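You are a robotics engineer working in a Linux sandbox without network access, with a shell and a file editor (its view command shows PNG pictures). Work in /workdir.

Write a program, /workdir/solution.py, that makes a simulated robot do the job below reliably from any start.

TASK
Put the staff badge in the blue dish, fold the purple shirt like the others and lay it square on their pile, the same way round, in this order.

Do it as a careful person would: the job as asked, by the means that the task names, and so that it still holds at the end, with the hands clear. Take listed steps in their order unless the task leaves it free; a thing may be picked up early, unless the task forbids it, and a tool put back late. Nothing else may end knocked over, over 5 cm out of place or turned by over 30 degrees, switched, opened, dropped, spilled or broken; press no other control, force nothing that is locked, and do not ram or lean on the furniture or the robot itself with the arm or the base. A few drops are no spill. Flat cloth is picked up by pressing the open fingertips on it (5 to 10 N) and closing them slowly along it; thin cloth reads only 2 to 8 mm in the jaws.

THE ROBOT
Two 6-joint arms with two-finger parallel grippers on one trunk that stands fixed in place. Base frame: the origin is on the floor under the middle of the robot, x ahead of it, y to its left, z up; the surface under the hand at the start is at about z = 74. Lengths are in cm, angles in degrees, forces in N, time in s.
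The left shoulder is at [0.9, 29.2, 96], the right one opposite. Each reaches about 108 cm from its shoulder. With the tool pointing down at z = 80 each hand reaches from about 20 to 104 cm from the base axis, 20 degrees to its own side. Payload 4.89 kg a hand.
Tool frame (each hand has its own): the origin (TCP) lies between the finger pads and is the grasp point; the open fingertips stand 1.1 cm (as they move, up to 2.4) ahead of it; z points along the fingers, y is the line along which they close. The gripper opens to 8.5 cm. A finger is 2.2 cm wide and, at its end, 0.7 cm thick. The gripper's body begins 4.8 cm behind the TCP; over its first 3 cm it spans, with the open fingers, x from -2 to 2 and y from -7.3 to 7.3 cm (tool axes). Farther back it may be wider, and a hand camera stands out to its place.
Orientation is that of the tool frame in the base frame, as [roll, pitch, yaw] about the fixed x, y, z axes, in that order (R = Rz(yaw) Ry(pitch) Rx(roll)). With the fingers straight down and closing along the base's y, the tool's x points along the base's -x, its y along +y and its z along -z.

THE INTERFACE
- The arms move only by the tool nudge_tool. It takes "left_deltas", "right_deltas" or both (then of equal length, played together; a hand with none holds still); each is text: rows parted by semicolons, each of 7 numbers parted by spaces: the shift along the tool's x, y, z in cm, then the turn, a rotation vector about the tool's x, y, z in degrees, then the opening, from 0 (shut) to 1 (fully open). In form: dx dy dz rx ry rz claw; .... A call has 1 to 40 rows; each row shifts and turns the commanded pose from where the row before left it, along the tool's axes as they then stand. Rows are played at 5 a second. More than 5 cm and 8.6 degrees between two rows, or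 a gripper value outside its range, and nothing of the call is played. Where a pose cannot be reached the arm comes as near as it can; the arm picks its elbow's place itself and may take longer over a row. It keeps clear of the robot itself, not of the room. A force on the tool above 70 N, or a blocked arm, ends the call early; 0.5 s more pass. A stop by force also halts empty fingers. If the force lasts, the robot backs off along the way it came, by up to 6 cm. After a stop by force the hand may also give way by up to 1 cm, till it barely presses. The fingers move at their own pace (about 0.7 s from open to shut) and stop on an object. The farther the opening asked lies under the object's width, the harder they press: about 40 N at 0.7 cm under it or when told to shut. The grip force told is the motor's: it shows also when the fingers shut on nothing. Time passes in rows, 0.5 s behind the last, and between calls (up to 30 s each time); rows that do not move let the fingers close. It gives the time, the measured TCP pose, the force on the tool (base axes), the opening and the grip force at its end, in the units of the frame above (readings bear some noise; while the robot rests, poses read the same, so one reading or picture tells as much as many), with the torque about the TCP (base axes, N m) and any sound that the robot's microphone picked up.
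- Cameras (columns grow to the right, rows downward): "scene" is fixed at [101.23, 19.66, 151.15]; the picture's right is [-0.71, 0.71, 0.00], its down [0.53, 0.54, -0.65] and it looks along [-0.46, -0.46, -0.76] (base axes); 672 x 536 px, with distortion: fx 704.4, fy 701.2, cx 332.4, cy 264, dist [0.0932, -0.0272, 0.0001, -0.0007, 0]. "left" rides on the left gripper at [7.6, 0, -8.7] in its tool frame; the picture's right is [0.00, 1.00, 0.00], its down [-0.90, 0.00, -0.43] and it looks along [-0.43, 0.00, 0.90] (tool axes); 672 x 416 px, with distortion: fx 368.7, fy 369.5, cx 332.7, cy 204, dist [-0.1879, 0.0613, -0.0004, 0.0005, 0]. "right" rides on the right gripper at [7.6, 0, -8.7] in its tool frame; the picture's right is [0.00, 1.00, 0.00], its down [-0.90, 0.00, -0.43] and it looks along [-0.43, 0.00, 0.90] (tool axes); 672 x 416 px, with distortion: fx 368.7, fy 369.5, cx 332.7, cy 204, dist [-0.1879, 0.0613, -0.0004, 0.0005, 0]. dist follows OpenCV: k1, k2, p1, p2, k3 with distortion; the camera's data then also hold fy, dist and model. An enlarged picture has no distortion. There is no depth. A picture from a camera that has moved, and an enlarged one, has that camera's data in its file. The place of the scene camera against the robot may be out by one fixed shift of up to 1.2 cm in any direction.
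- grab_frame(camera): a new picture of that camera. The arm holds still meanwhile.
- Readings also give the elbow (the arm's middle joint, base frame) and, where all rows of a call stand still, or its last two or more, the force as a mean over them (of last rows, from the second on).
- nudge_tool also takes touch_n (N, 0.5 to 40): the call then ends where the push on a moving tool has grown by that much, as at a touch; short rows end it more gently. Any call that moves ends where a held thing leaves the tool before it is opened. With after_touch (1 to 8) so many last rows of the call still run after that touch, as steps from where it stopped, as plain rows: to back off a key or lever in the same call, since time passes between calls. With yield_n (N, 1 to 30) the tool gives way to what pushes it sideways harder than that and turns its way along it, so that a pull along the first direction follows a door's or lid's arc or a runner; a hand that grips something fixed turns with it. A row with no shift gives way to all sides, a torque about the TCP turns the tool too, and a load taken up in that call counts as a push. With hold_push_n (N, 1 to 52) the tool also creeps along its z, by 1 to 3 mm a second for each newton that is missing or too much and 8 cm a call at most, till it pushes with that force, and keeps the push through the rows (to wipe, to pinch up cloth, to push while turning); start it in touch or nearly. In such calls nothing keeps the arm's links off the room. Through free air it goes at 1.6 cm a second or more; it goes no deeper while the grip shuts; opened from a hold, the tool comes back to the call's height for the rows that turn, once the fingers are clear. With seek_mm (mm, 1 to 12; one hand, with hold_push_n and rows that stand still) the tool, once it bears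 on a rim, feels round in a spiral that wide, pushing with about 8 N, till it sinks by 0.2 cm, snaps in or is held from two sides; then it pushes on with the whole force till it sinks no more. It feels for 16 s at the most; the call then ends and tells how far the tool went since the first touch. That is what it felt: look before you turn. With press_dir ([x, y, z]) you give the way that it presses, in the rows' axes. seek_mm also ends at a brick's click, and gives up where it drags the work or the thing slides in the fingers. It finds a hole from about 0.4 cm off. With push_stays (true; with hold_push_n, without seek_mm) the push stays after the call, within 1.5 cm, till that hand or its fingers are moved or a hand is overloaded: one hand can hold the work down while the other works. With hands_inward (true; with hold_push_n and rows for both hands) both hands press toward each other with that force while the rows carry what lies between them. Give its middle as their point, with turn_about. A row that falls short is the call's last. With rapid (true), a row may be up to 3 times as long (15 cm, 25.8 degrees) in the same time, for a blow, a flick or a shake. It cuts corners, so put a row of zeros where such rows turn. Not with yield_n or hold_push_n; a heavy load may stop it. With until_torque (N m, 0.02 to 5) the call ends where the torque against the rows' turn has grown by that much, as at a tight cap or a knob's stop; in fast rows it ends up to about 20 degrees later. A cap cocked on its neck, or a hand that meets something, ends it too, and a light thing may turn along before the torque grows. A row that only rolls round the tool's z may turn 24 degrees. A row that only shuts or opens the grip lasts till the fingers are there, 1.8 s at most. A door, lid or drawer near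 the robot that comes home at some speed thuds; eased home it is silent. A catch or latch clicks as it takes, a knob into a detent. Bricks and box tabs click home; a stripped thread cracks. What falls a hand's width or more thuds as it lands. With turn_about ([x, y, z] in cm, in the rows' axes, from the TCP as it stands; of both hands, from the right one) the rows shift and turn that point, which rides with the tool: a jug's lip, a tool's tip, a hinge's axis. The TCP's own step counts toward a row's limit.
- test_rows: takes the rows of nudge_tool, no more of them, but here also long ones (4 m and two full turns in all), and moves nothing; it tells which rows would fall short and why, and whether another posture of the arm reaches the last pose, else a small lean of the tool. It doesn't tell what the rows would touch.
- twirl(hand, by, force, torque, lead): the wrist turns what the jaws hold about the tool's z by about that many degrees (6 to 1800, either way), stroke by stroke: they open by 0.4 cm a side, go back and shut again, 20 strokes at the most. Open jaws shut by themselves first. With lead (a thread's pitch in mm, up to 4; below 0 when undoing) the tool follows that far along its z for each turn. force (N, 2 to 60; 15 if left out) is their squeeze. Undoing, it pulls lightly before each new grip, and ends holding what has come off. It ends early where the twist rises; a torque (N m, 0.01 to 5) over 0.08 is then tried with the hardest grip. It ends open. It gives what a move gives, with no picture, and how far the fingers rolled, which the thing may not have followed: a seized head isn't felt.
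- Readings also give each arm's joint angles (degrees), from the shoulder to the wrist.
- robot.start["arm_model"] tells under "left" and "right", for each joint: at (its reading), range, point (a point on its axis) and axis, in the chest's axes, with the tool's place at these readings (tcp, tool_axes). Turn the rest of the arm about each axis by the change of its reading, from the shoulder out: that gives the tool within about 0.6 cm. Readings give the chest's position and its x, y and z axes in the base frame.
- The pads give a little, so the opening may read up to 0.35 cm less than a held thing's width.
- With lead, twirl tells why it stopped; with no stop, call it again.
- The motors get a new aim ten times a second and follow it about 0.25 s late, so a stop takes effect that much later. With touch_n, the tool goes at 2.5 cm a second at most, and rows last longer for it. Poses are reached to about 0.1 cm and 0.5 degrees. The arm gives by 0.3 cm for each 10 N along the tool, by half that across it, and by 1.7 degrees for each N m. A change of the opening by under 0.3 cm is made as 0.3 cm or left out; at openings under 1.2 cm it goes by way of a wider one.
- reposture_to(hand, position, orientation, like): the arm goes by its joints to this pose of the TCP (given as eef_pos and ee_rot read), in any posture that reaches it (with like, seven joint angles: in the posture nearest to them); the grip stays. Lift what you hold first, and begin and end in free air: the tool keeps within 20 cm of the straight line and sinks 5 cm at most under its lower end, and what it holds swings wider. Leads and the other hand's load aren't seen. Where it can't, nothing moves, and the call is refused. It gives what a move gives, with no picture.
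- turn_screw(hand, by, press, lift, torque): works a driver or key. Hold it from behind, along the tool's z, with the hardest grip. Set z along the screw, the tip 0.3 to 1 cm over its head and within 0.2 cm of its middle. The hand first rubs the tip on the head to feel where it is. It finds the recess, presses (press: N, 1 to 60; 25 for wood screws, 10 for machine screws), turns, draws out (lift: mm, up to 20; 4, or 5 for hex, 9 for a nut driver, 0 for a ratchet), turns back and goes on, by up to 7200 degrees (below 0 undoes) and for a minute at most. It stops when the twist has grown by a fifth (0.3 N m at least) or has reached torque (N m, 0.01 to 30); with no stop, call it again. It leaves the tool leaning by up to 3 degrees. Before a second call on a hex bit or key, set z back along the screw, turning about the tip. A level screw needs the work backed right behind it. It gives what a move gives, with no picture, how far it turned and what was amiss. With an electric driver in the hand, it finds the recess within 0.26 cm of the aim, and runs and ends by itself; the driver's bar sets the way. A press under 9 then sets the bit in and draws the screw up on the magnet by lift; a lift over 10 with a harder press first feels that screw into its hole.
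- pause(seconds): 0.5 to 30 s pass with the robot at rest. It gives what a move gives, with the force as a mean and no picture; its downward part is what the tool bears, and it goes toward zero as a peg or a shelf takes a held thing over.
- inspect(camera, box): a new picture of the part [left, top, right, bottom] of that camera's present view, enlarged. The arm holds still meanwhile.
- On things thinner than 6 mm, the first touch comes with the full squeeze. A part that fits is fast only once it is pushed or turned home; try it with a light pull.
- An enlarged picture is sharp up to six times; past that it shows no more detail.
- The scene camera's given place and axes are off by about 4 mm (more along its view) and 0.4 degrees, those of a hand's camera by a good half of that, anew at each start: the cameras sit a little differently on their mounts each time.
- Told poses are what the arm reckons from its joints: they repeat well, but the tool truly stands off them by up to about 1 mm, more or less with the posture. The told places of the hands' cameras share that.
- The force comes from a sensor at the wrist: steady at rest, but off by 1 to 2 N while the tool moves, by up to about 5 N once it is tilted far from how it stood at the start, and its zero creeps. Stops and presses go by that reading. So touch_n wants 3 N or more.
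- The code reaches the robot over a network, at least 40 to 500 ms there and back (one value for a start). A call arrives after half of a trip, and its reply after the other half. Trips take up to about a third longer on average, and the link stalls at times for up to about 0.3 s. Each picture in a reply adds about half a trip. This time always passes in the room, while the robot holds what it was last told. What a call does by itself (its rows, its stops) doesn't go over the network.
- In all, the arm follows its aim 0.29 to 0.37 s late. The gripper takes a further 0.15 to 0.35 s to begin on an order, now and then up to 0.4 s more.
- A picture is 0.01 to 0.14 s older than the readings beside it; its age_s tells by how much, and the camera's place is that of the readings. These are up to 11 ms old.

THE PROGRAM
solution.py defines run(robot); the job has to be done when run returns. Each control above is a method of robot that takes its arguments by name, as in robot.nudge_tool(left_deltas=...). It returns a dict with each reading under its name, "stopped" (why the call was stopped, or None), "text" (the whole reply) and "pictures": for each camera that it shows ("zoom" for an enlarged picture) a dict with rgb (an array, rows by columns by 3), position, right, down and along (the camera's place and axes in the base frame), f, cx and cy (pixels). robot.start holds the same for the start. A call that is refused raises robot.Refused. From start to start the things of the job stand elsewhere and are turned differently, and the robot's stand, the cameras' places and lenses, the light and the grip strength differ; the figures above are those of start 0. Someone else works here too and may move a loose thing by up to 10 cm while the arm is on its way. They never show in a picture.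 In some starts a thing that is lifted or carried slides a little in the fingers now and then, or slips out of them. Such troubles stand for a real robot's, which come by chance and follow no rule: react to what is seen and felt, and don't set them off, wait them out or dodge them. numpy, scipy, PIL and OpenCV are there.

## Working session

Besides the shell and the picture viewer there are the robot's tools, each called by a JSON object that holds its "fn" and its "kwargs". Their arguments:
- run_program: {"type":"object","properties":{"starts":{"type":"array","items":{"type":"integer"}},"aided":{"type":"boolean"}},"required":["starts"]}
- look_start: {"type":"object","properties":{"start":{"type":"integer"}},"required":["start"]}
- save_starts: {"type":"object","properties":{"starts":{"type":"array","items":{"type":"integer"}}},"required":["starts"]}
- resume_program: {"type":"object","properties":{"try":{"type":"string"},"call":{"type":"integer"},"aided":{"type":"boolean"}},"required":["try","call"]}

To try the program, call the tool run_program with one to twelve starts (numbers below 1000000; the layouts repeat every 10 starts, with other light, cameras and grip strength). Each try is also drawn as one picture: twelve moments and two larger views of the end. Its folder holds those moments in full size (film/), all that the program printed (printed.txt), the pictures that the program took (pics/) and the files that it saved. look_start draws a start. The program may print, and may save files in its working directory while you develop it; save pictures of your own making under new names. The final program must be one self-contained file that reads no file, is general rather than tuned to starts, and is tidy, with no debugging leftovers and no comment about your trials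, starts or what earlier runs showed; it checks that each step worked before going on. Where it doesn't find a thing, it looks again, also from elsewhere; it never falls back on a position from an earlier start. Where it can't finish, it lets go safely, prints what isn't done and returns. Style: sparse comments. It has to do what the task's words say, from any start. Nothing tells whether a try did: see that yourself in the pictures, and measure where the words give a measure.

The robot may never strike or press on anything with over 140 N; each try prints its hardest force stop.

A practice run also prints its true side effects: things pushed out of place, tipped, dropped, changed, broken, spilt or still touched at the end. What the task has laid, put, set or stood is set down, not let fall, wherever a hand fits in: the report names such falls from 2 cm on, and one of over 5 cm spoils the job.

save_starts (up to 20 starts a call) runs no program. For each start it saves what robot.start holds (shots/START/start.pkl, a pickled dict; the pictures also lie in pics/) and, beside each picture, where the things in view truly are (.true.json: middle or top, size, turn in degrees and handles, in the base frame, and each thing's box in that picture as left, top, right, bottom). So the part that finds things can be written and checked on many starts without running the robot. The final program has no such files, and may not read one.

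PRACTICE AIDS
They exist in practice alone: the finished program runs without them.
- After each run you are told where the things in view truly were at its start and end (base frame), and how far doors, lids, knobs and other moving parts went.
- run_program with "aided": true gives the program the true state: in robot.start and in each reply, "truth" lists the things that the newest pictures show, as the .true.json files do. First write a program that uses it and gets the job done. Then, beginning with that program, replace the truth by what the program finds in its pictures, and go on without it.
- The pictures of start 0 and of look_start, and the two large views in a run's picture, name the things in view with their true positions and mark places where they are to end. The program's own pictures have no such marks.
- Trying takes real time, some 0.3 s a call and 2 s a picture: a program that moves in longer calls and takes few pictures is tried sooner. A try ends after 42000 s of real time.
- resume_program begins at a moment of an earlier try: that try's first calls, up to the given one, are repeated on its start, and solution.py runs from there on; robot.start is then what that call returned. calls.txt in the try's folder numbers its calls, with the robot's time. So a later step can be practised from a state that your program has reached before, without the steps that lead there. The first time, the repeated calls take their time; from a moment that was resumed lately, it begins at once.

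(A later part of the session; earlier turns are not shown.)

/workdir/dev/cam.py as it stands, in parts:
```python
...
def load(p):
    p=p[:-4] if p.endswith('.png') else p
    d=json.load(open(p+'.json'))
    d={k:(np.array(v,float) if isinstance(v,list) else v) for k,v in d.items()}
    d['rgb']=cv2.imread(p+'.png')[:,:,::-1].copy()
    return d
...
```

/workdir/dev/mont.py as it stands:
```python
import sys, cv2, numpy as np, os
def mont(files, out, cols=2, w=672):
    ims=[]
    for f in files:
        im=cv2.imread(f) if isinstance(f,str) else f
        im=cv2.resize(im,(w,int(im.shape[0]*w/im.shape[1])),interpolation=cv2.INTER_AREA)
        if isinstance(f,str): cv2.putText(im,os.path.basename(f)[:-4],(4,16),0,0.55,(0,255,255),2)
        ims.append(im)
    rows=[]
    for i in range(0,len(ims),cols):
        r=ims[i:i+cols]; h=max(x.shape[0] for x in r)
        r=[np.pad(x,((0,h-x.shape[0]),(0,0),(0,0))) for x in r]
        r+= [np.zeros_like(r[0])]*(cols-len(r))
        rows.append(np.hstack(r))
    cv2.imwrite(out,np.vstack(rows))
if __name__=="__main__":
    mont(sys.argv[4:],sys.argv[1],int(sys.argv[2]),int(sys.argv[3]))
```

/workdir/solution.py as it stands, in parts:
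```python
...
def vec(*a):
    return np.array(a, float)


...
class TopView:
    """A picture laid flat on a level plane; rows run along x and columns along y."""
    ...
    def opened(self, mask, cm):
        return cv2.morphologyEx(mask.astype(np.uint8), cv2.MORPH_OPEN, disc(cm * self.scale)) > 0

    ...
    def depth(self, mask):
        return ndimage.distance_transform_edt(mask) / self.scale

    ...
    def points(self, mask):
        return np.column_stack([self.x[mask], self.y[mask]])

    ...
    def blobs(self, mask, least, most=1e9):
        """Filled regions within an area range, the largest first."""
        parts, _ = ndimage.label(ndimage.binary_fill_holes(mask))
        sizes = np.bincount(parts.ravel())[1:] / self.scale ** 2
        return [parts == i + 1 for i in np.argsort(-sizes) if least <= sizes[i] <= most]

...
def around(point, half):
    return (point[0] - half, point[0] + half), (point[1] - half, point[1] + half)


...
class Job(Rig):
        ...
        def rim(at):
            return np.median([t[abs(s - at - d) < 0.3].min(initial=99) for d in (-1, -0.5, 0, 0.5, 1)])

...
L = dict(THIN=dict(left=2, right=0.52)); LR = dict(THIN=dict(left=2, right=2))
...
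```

View /workdir/tmp/m1.png

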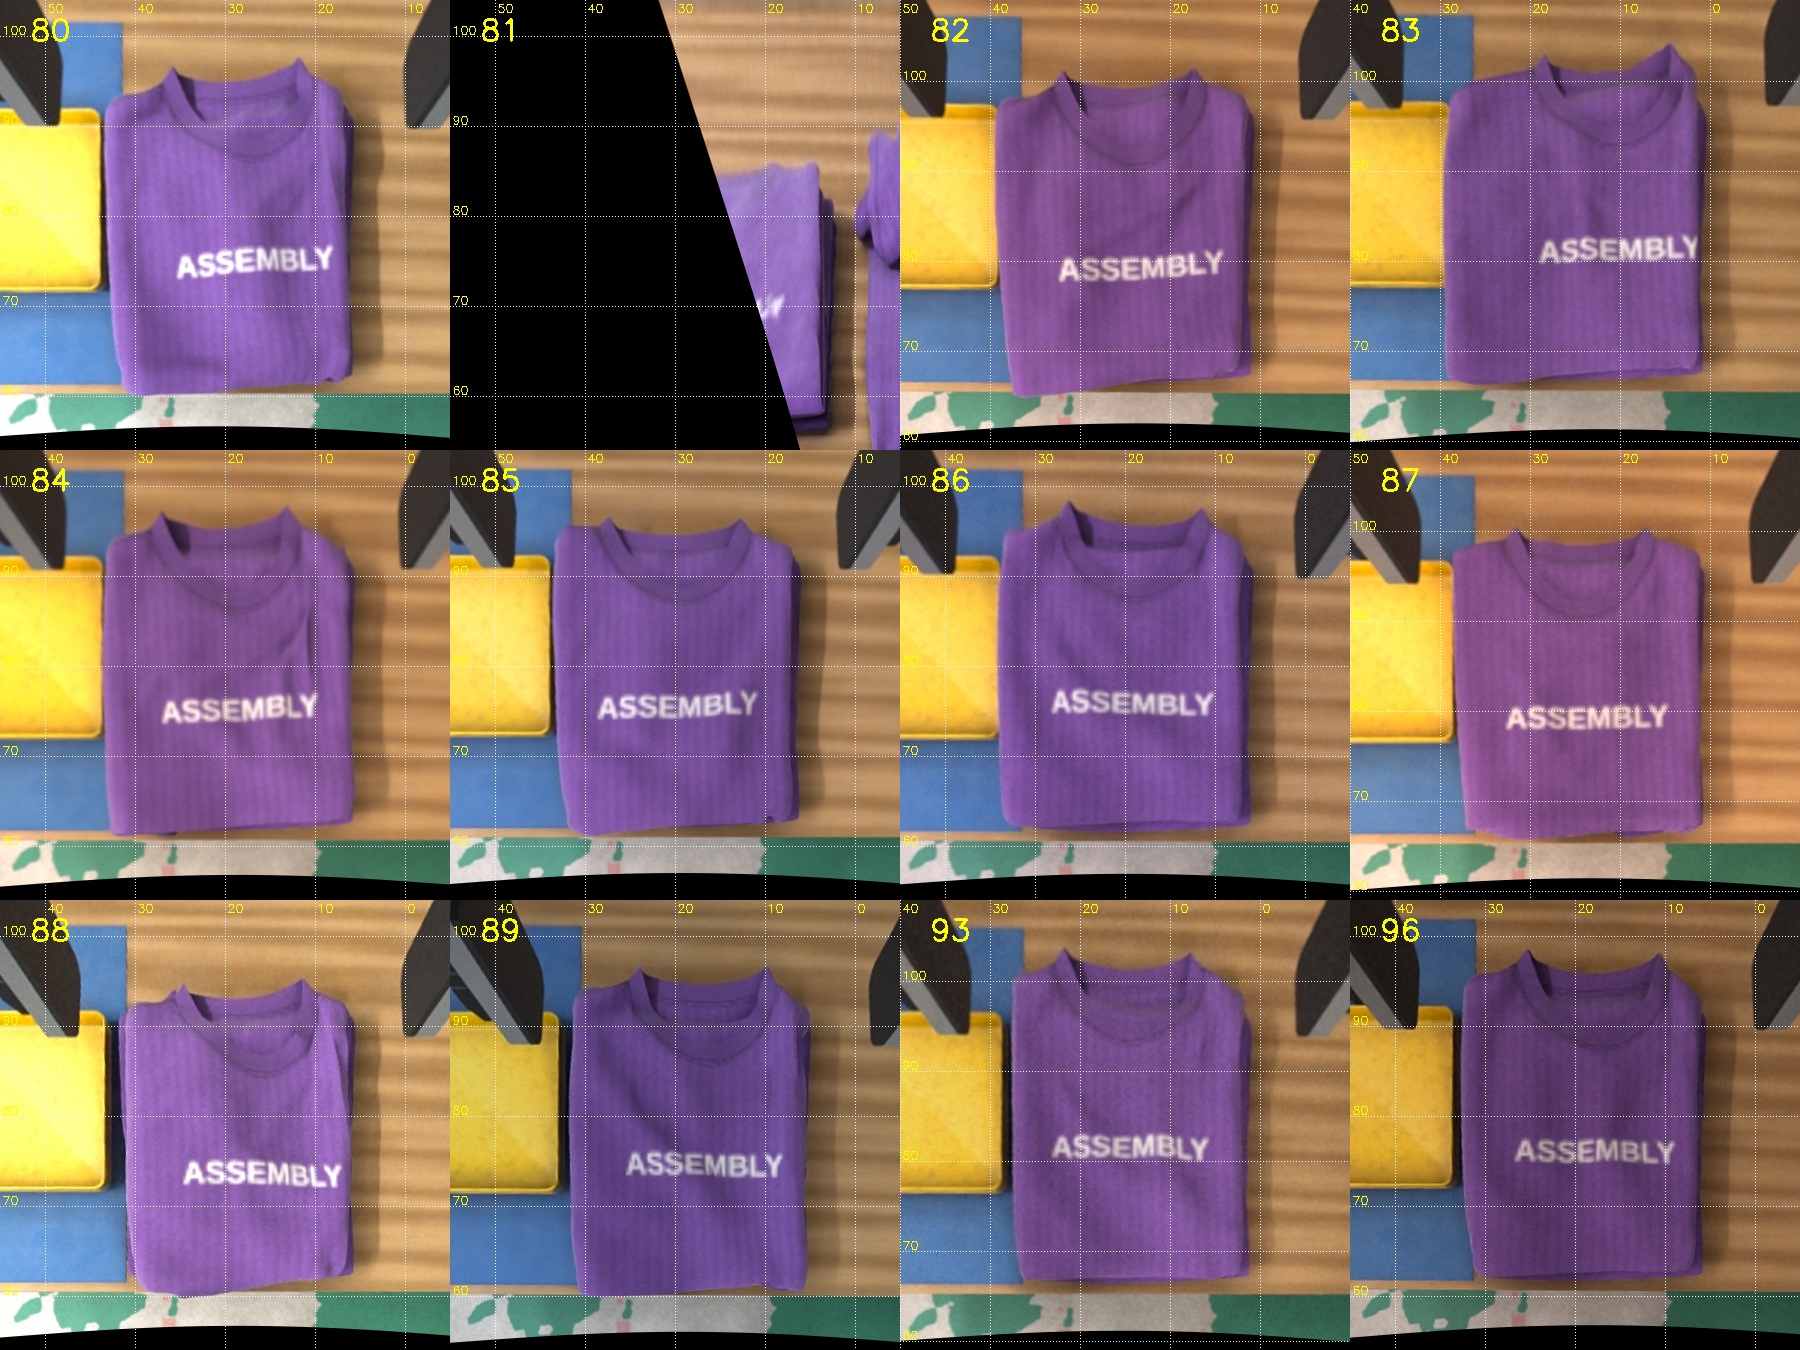

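View /workdir/tmp/m2.png

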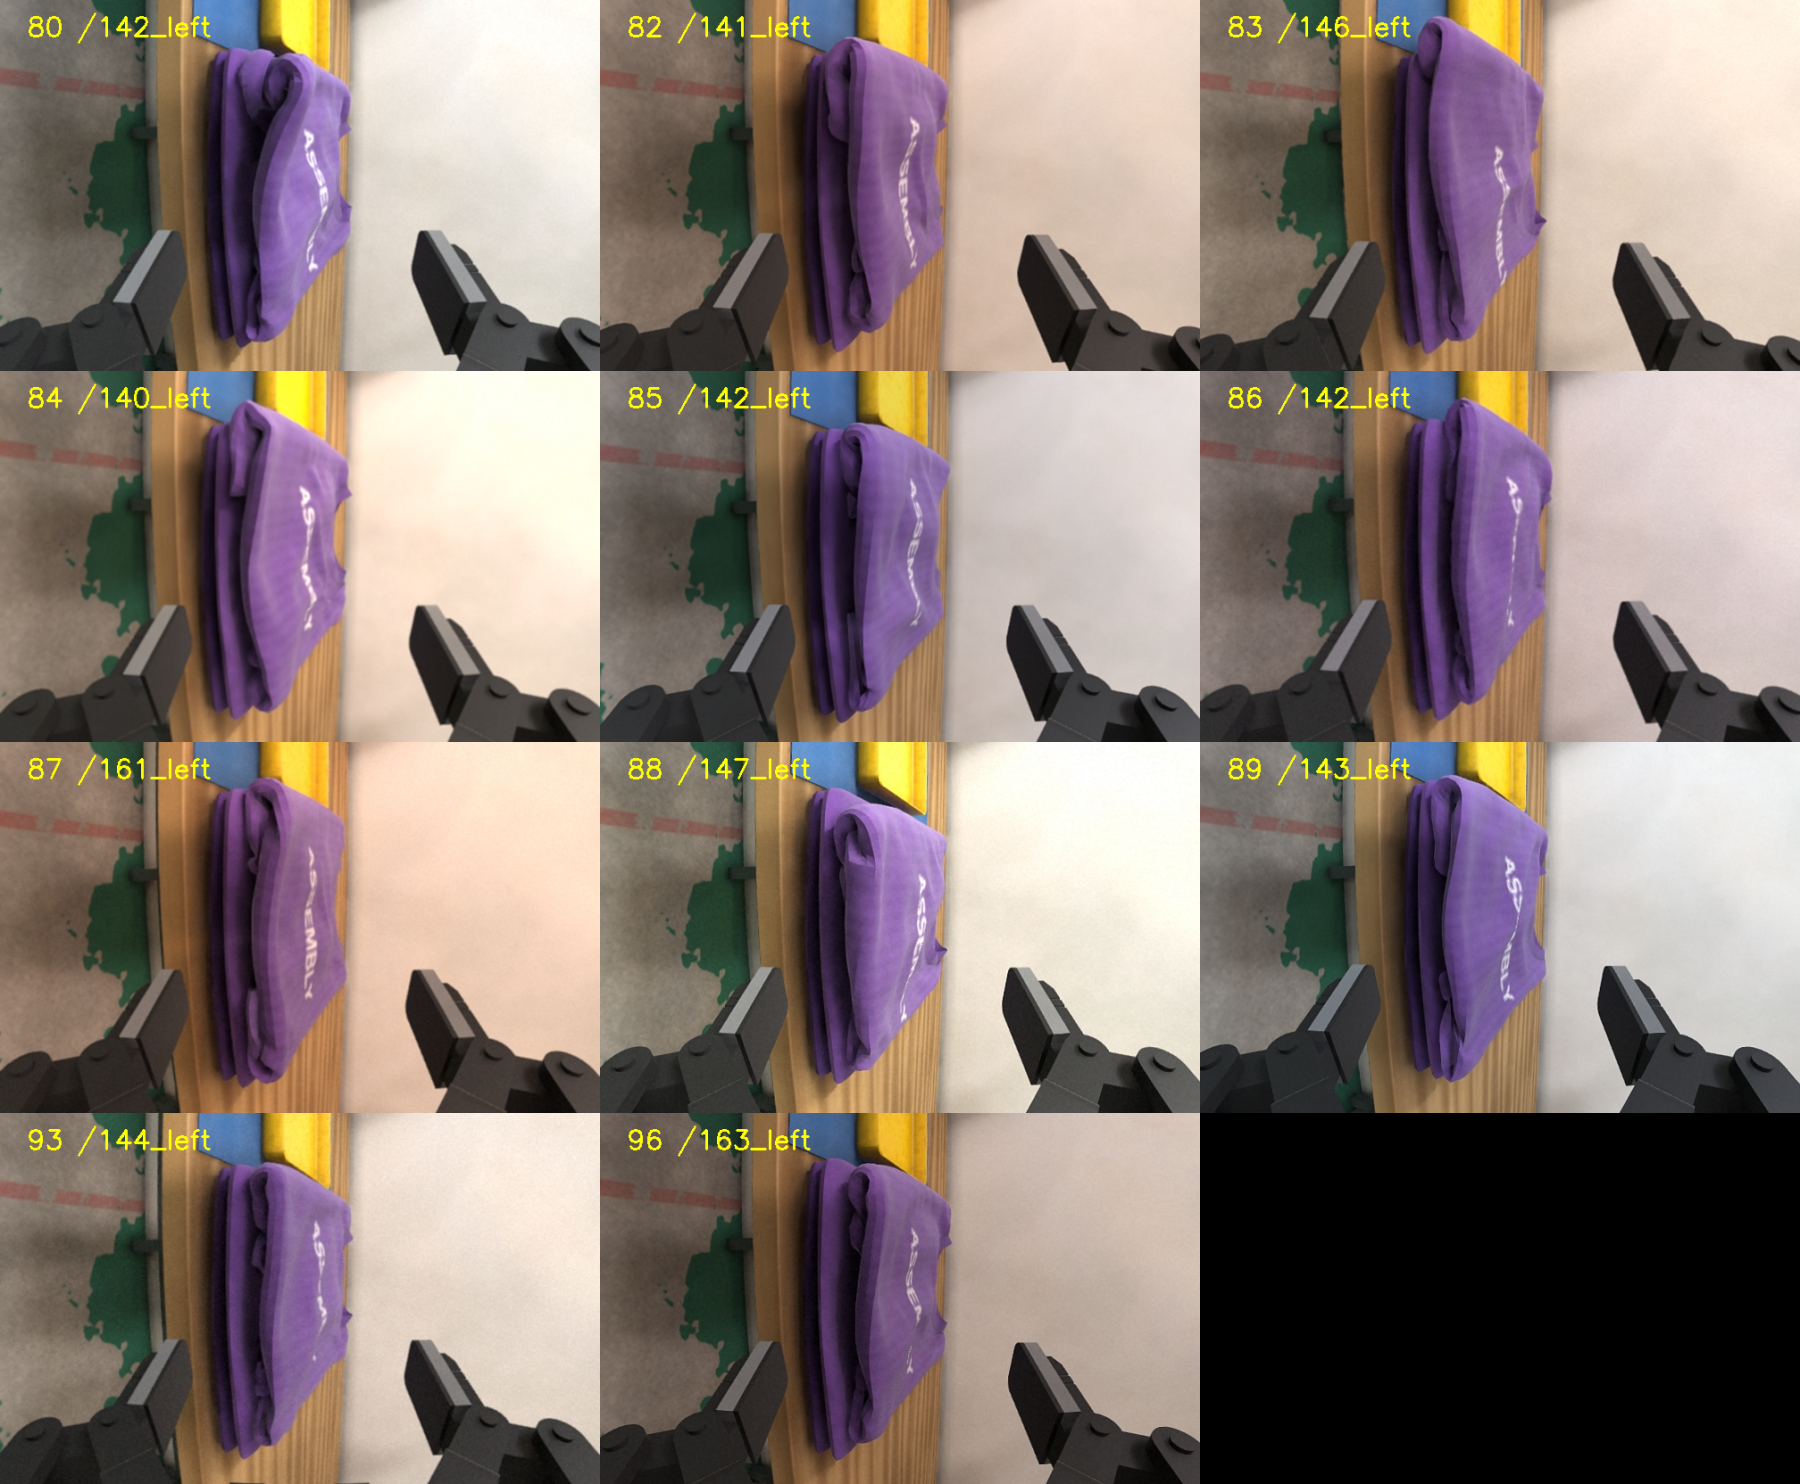

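View /workdir/tmp/m.png

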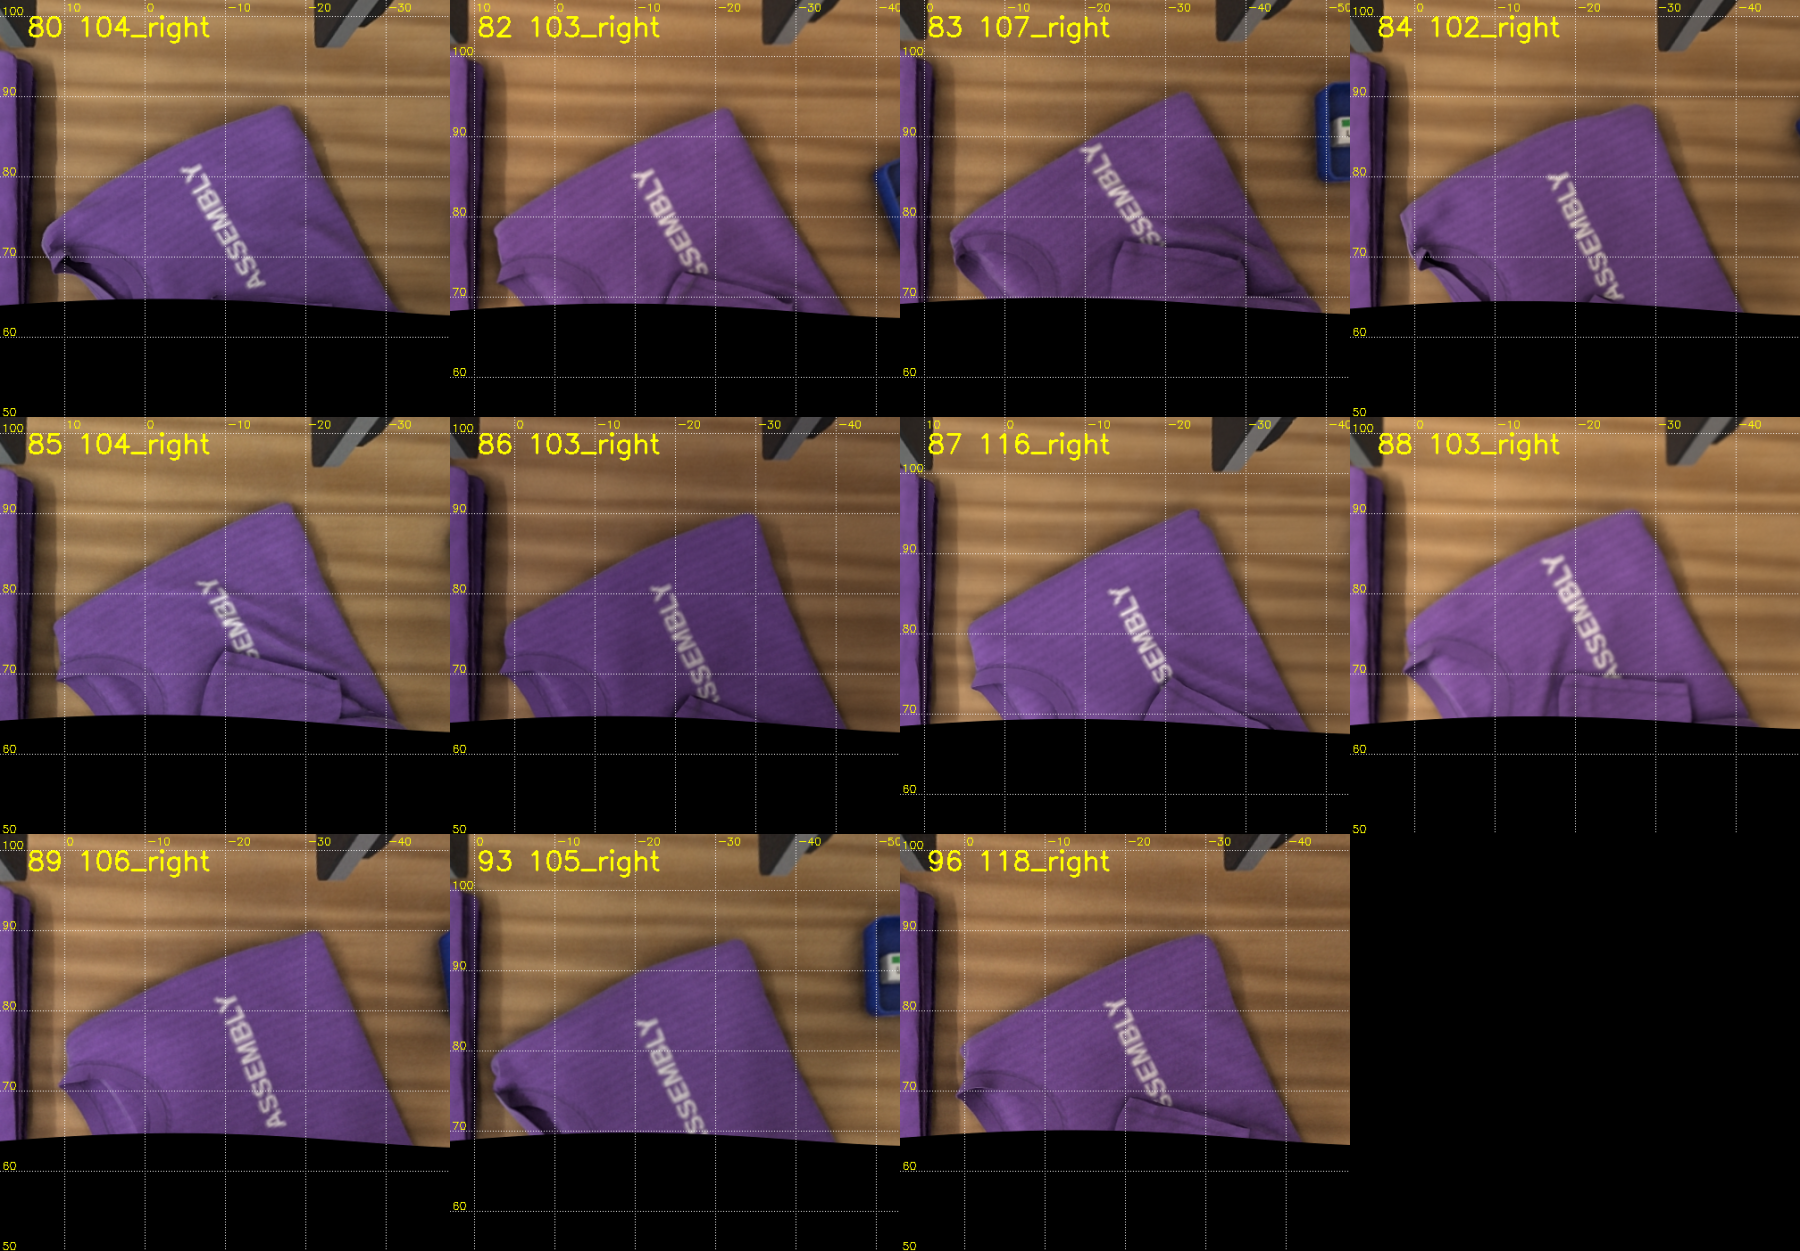

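```bash
cd /workdir/dev; cat sv.py; cat > an.py <<'EOF'
import glob, re, sys, numpy as np, pickle
from cam import load as ld
G={}; exec(open('/workdir/solution.py').read(),G); globals().update({k:v for k,v in G.items() if k!='load'})
OFF={0:(0,0),1:(0,0),5:(0,0),2:(5,-5),7:(5,-5),3:(5,-15),4:(0,-10),6:(0,-10),8:(0,-10),9:(0,-10)}
def nums(s): return [float(x) for x in re.findall(r'-?\d+\.?\d*',s)]
rows=[]
for run in sys.argv[1:]:
  for d in sorted(glob.glob('../runs/%s_start*'%run)):
    n=int(d.split('start')[-1]); o=vec(*OFF[n%10]); L=open(d+'/printed.txt').read().split('\n')
    def line(k,off=0):
        for i in range(len(L)-1,-1,-1):
            if re.search(k,L[i]): return L[i+off]
    if not line(r'r\d+ top '): continue
    st=pickle.load(open('../tmp/state_%d.pkl'%n,'rb')); lane=st['lane']
    c=line(r'r\d+ corner'); lt=nums(c.split('|| l')[1])[:3]; rt=nums(c.split('| r (')[1])[:3]
    t=nums(line(r'r\d+ corner',1)); neck=t[12:15]
    ov=nums(line('overhangs').split('overhangs')[1].split('||')[0]); rim=nums(line(r' rim ').split('rim')[1].split('||')[0])
    top=nums(line(r'r\d+ top ').split(' top ')[1]); sq=top[6:12]
    fin=nums(line('final',-1)); 
    # print centre in final
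    fs=sorted(glob.glob(d+'/pics/*_left.png')); p=ld(fs[-2]); p['on_hand']=True
    v=TopView(p,80.2,around(vec(79,28.9)+o,26)); b=v.blobs(v.opened(v.cloth,.5),150)[0]
    m=(v.depth(b)>0.5)&(v.light>np.median(v.light[b])+0.3)&(abs(v.x-75.5-o[0])<4.5)
    pr=np.percentile(v.y[m],(1,99)) if m.sum() else [0,0]
    rs=sorted(glob.glob(d+'/pics/*_right.png')); p=ld(rs[-3]); p['on_hand']=True
    v=TopView(p,75.2,((st['edge']-1,st['edge']+48),(lane-34,st['beside_pile']-1.2))); b=v.blobs(v.opened(v.cloth,.5),300)[0]
    P=v.points(b); fx=st['edge']+rim[1]
    sides=[np.percentile(P[abs(P[:,0]-fx+k)<1,1],(0,100))-lane for k in (3,8)]
    print(n,'neck %.1f hem %.1f %.1f mid %.1f | out %.1f rim %.1f rt %.1f'%(neck[1]-lane,t[1]-lane,t[4]-lane,(t[1]+t[4])/2-lane,ov[-1],rim[0],rt[1]-lane),'sides',np.round(sides,1).ravel(),'c %.1f'%sides[0].mean(),
      '| collar %.1f print %.1f (%.1f) W %.1f L %.1f top %.1f'%(fin[13]-sq[1],np.mean(pr)-sq[1],pr[1]-pr[0],sq[3],sq[2],fin[15]))
EOF
python3 an.py 022 023
```

```text
import sys,glob,json,re
import numpy as np, cv2
from cam import *
from mont import mont
# sv.py run starts idx : front picture laid on the upright plane at the edge
ims=[]
for n in sys.argv[2].split(','):
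    d='../runs/%s_start%s'%(sys.argv[1],n)
    txt=open(d+'/printed.txt').read()
    lane=float(re.findall(r'lane (-?[\d.]+)',txt)[-1]); edge=float(re.findall(r'survey [\d.]+ ([\d.]+)',txt)[0])
    fs=sorted(glob.glob(d+'/pics/*_left.png'))
    f=[f for f in fs if abs(load(f)['position'][2]-100)<1.5 and load(f)['position'][0]<45][-1]
    pic=load(f)
    S=14
    u,z=np.meshgrid(np.arange(30,-14,-1/S),np.arange(82,58,-1/S))
    P=np.dstack([np.full_like(u,edge-1.5),lane+u,z])
    uv=project(pic,P.reshape(-1,3)).reshape(*u.shape,2).astype(np.float32)
    im=cv2.remap(np.asarray(pic['rgb']),uv[...,0],uv[...,1],cv2.INTER_CUBIC)[:,:,::-1].copy()
    im=np.clip(im*1.4,0,255).astype(np.uint8)
    for k in range(-10,31,10): cv2.line(im,(int((30-k)*S),0),(int((30-k)*S),12),(0,255,255),1)
    cv2.line(im,(0,8*S),(20,8*S),(0,255,255),1)
    neck=re.findall(r'corner \|\|.*\n.*neck \(([-\d.]+) ([-\d.]+) ([-\d.]+)',txt)
    if neck:
        x,y,zz=map(float,neck[0]); cv2.circle(im,(int((30-(y-lane))*S),int((82-zz)*S)),4,(0,0,255),-1)
    cv2.putText(im,n,(30,40),0,1,(0,255,255),2)
    ims.append(im)
mont(ims,'../tmp/m.png',3,616)
60 neck 0.9 hem 19.9 -22.5 mid -1.3 | out 17.2 rim 23.7 rt 22.7 sides [-23.3  23.7 -24.   27. ] c 0.2 | collar 0.8 print -0.9 (17.2) W 27.5 L 37.4 top 81.6
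61 neck 2.7 hem 22.8 -21.5 mid 0.7 | out 18.6 rim 23.2 rt 22.1 sides [-22.5  23.5 -25.2  23.2] c 0.5 | collar 2.1 print 0.6 (17.0) W 27.3 L 36.8 top 82.9
65 neck 3.2 hem 22.1 -22.4 mid -0.1 | out 19.0 rim 25.2 rt 23.9 sides [-23.8  25.2 -24.   25.2] c 0.7 | collar 2.0 print 0.2 (16.8) W 28.0 L 36.9 top 82.8
66 neck 1.6 hem 21.6 -20.9 mid 0.3 | out 18.2 rim 22.5 rt 21.4 sides [-24.5  22.5 -24.7  23.3] c -1.0 | collar 4.3 print 1.5 (17.4) W 26.5 L 38.6 top 84.3
67 neck 0.5 hem 21.5 -22.5 mid -0.5 | out 19.7 rim 22.2 rt 21.2 sides [-25.2  22.5 -25.5  22.8] c -1.4 | collar 0.2 print -0.1 (17.1) W 28.3 L 40.9 top 82.9
68 neck 0.4 hem 22.2 -21.7 mid 0.3 | out 17.7 rim 22.5 rt 21.4 sides [-23.5  22.8 -23.2  23.5] c -0.4 | collar 1.7 print 0.7 (17.5) W 27.9 L 36.5 top 81.6
69 neck 2.3 hem 22.0 -22.6 mid -0.3 | out 17.3 rim 23.0 rt 22.0 sides [-22.5  23.  -23.3  23.2] c 0.2 | collar 3.1 print -1.6 (16.5) W 27.1 L 37.5 top 81.8
70 neck 2.8 hem 21.2 -22.6 mid -0.7 | out 18.2 rim 23.5 rt 22.3 sides [-23.2  23.5 -26.   23. ] c 0.1 | collar 0.0 print -2.3 (16.7) W 27.4 L 35.2 top 82.7
72 neck 0.9 hem 21.4 -21.4 mid 0.0 | out 17.3 rim 24.2 rt 22.0 sides [-26.   24.2 -26.   24. ] c -0.9 | collar 2.5 print 1.2 (16.8) W 27.0 L 37.0 top 81.6
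74 neck 1.9 hem 20.2 -21.6 mid -0.7 | out 18.8 rim 22.5 rt 21.5 sides [-22.8  23.  -23.   23.8] c 0.1 | collar 0.1 print -1.2 (16.9) W 28.1 L 37.1 top 82.5
78 neck 1.8 hem 20.1 -21.4 mid -0.7 | out 18.2 rim 24.2 rt 23.2 sides [-22.   24.2 -22.5  25.2] c 1.1 | collar 0.8 print -0.1 (17.2) W 27.9 L 36.8 top 82.2
80 neck 0.9 hem 22.5 -22.2 mid 0.2 | out 18.4 rim 22.2 rt 21.1 sides [-22.5  22.2 -23.5  23.2] c -0.1 | collar -0.7 print -1.0 (20.1) W 27.9 L 37.6 top 84.1
82 neck 1.5 hem 21.7 -21.0 mid 0.3 | out 17.4 rim 23.7 rt 22.1 sides [-22.3  23.7 -23.3  24. ] c 0.7 | collar -0.3 print -1.7 (17.8) W 28.0 L 36.2 top 81.5
83 neck 0.5 hem 21.9 -20.9 mid 0.5 | out 16.5 rim 22.8 rt 21.7 sides [-25.2  22.8 -25.2  23.2] c -1.2 | collar -3.4 print -15.1 (0.0) W 28.4 L 37.8 top 81.5
84 neck 2.1 hem 21.5 -21.0 mid 0.2 | out 17.3 rim 24.2 rt 23.1 sides [-23.   24.2 -23.5  24.2] c 0.6 | collar 0.7 print -1.2 (16.5) W 27.8 L 36.4 top 81.6
85 neck 2.0 hem 22.2 -22.0 mid 0.1 | out 16.9 rim 23.0 rt 21.9 sides [-23.3  23.2 -26.3  24. ] c -0.0 | collar 0.1 print 0.1 (17.0) W 27.5 L 35.5 top 81.7
86 neck 0.1 hem 21.9 -21.9 mid -0.0 | out 16.1 rim 23.8 rt 22.7 sides [-22.8  23.8 -23.8  23.5] c 0.5 | collar -1.2 print -0.8 (17.5) W 28.3 L 37.0 top 81.3
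87 neck 2.4 hem 20.2 -22.0 mid -0.9 | out 16.0 rim 24.2 rt 23.2 sides [-24.8  24.2 -24.8  24.2] c -0.2 | collar 0.1 print -0.7 (17.2) W 27.8 L 35.0 top 82.1
88 neck 1.0 hem 21.3 -21.6 mid -0.2 | out 17.7 rim 22.0 rt 20.9 sides [-22.   22.  -23.8  22.7] c -0.0 | collar -0.3 print -2.8 (16.8) W 25.8 L 35.7 top 82.5
89 neck 0.5 hem 23.1 -21.8 mid 0.7 | out 21.0 rim 23.8 rt 22.6 sides [-23.   23.8 -23.   23.8] c 0.4 | collar -0.4 print -1.7 (17.0) W 27.0 L 37.3 top 81.7
93 neck 1.5 hem 23.1 -22.5 mid 0.3 | out 20.7 rim 25.2 rt 22.2 sides [-22.5  25.2 -22.8  25. ] c 1.4 | collar 0.0 print -0.2 (16.8) W 27.3 L 37.8 top 81.4
96 neck 0.9 hem 22.8 -22.3 mid 0.3 | out 16.0 rim 22.5 rt 21.3 sides [-22.5  22.5 -23.2  23.2] c 0.0 | collar -0.9 print -1.4 (17.2) W 27.5 L 37.2 top 81.8
```

```bash
cd /workdir/dev; ls ../runs/023_start80/film; python3 - <<'EOF'
import cv2,glob,numpy as np
from mont import mont
ims=[]
for n in (80,88,86,93):
    f=sorted(glob.glob('../runs/023_start%d/pics/*_left.png'%n))[-1]
    im=cv2.imread(f); im=cv2.rotate(im,cv2.ROTATE_90_COUNTERCLOCKWISE)[250:480,10:416]
    im=np.clip(cv2.resize(im,None,fx=2.2,fy=2.2,interpolation=cv2.INTER_CUBIC)*1.35,0,255).astype(np.uint8)
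    cv2.putText(im,str(n),(30,40),0,1,(0,255,255),2); ims.append(im)
mont(ims,'../tmp/m.png',2,890)
EOF
```

```text
00_0s.png
01_23s.png
02_41s.png
03_63s.png
04_81s.png
05_98s.png
06_118s.png
07_146s.png
08_172s.png
09_202s.png
10_234s.png
11_267s.png
```

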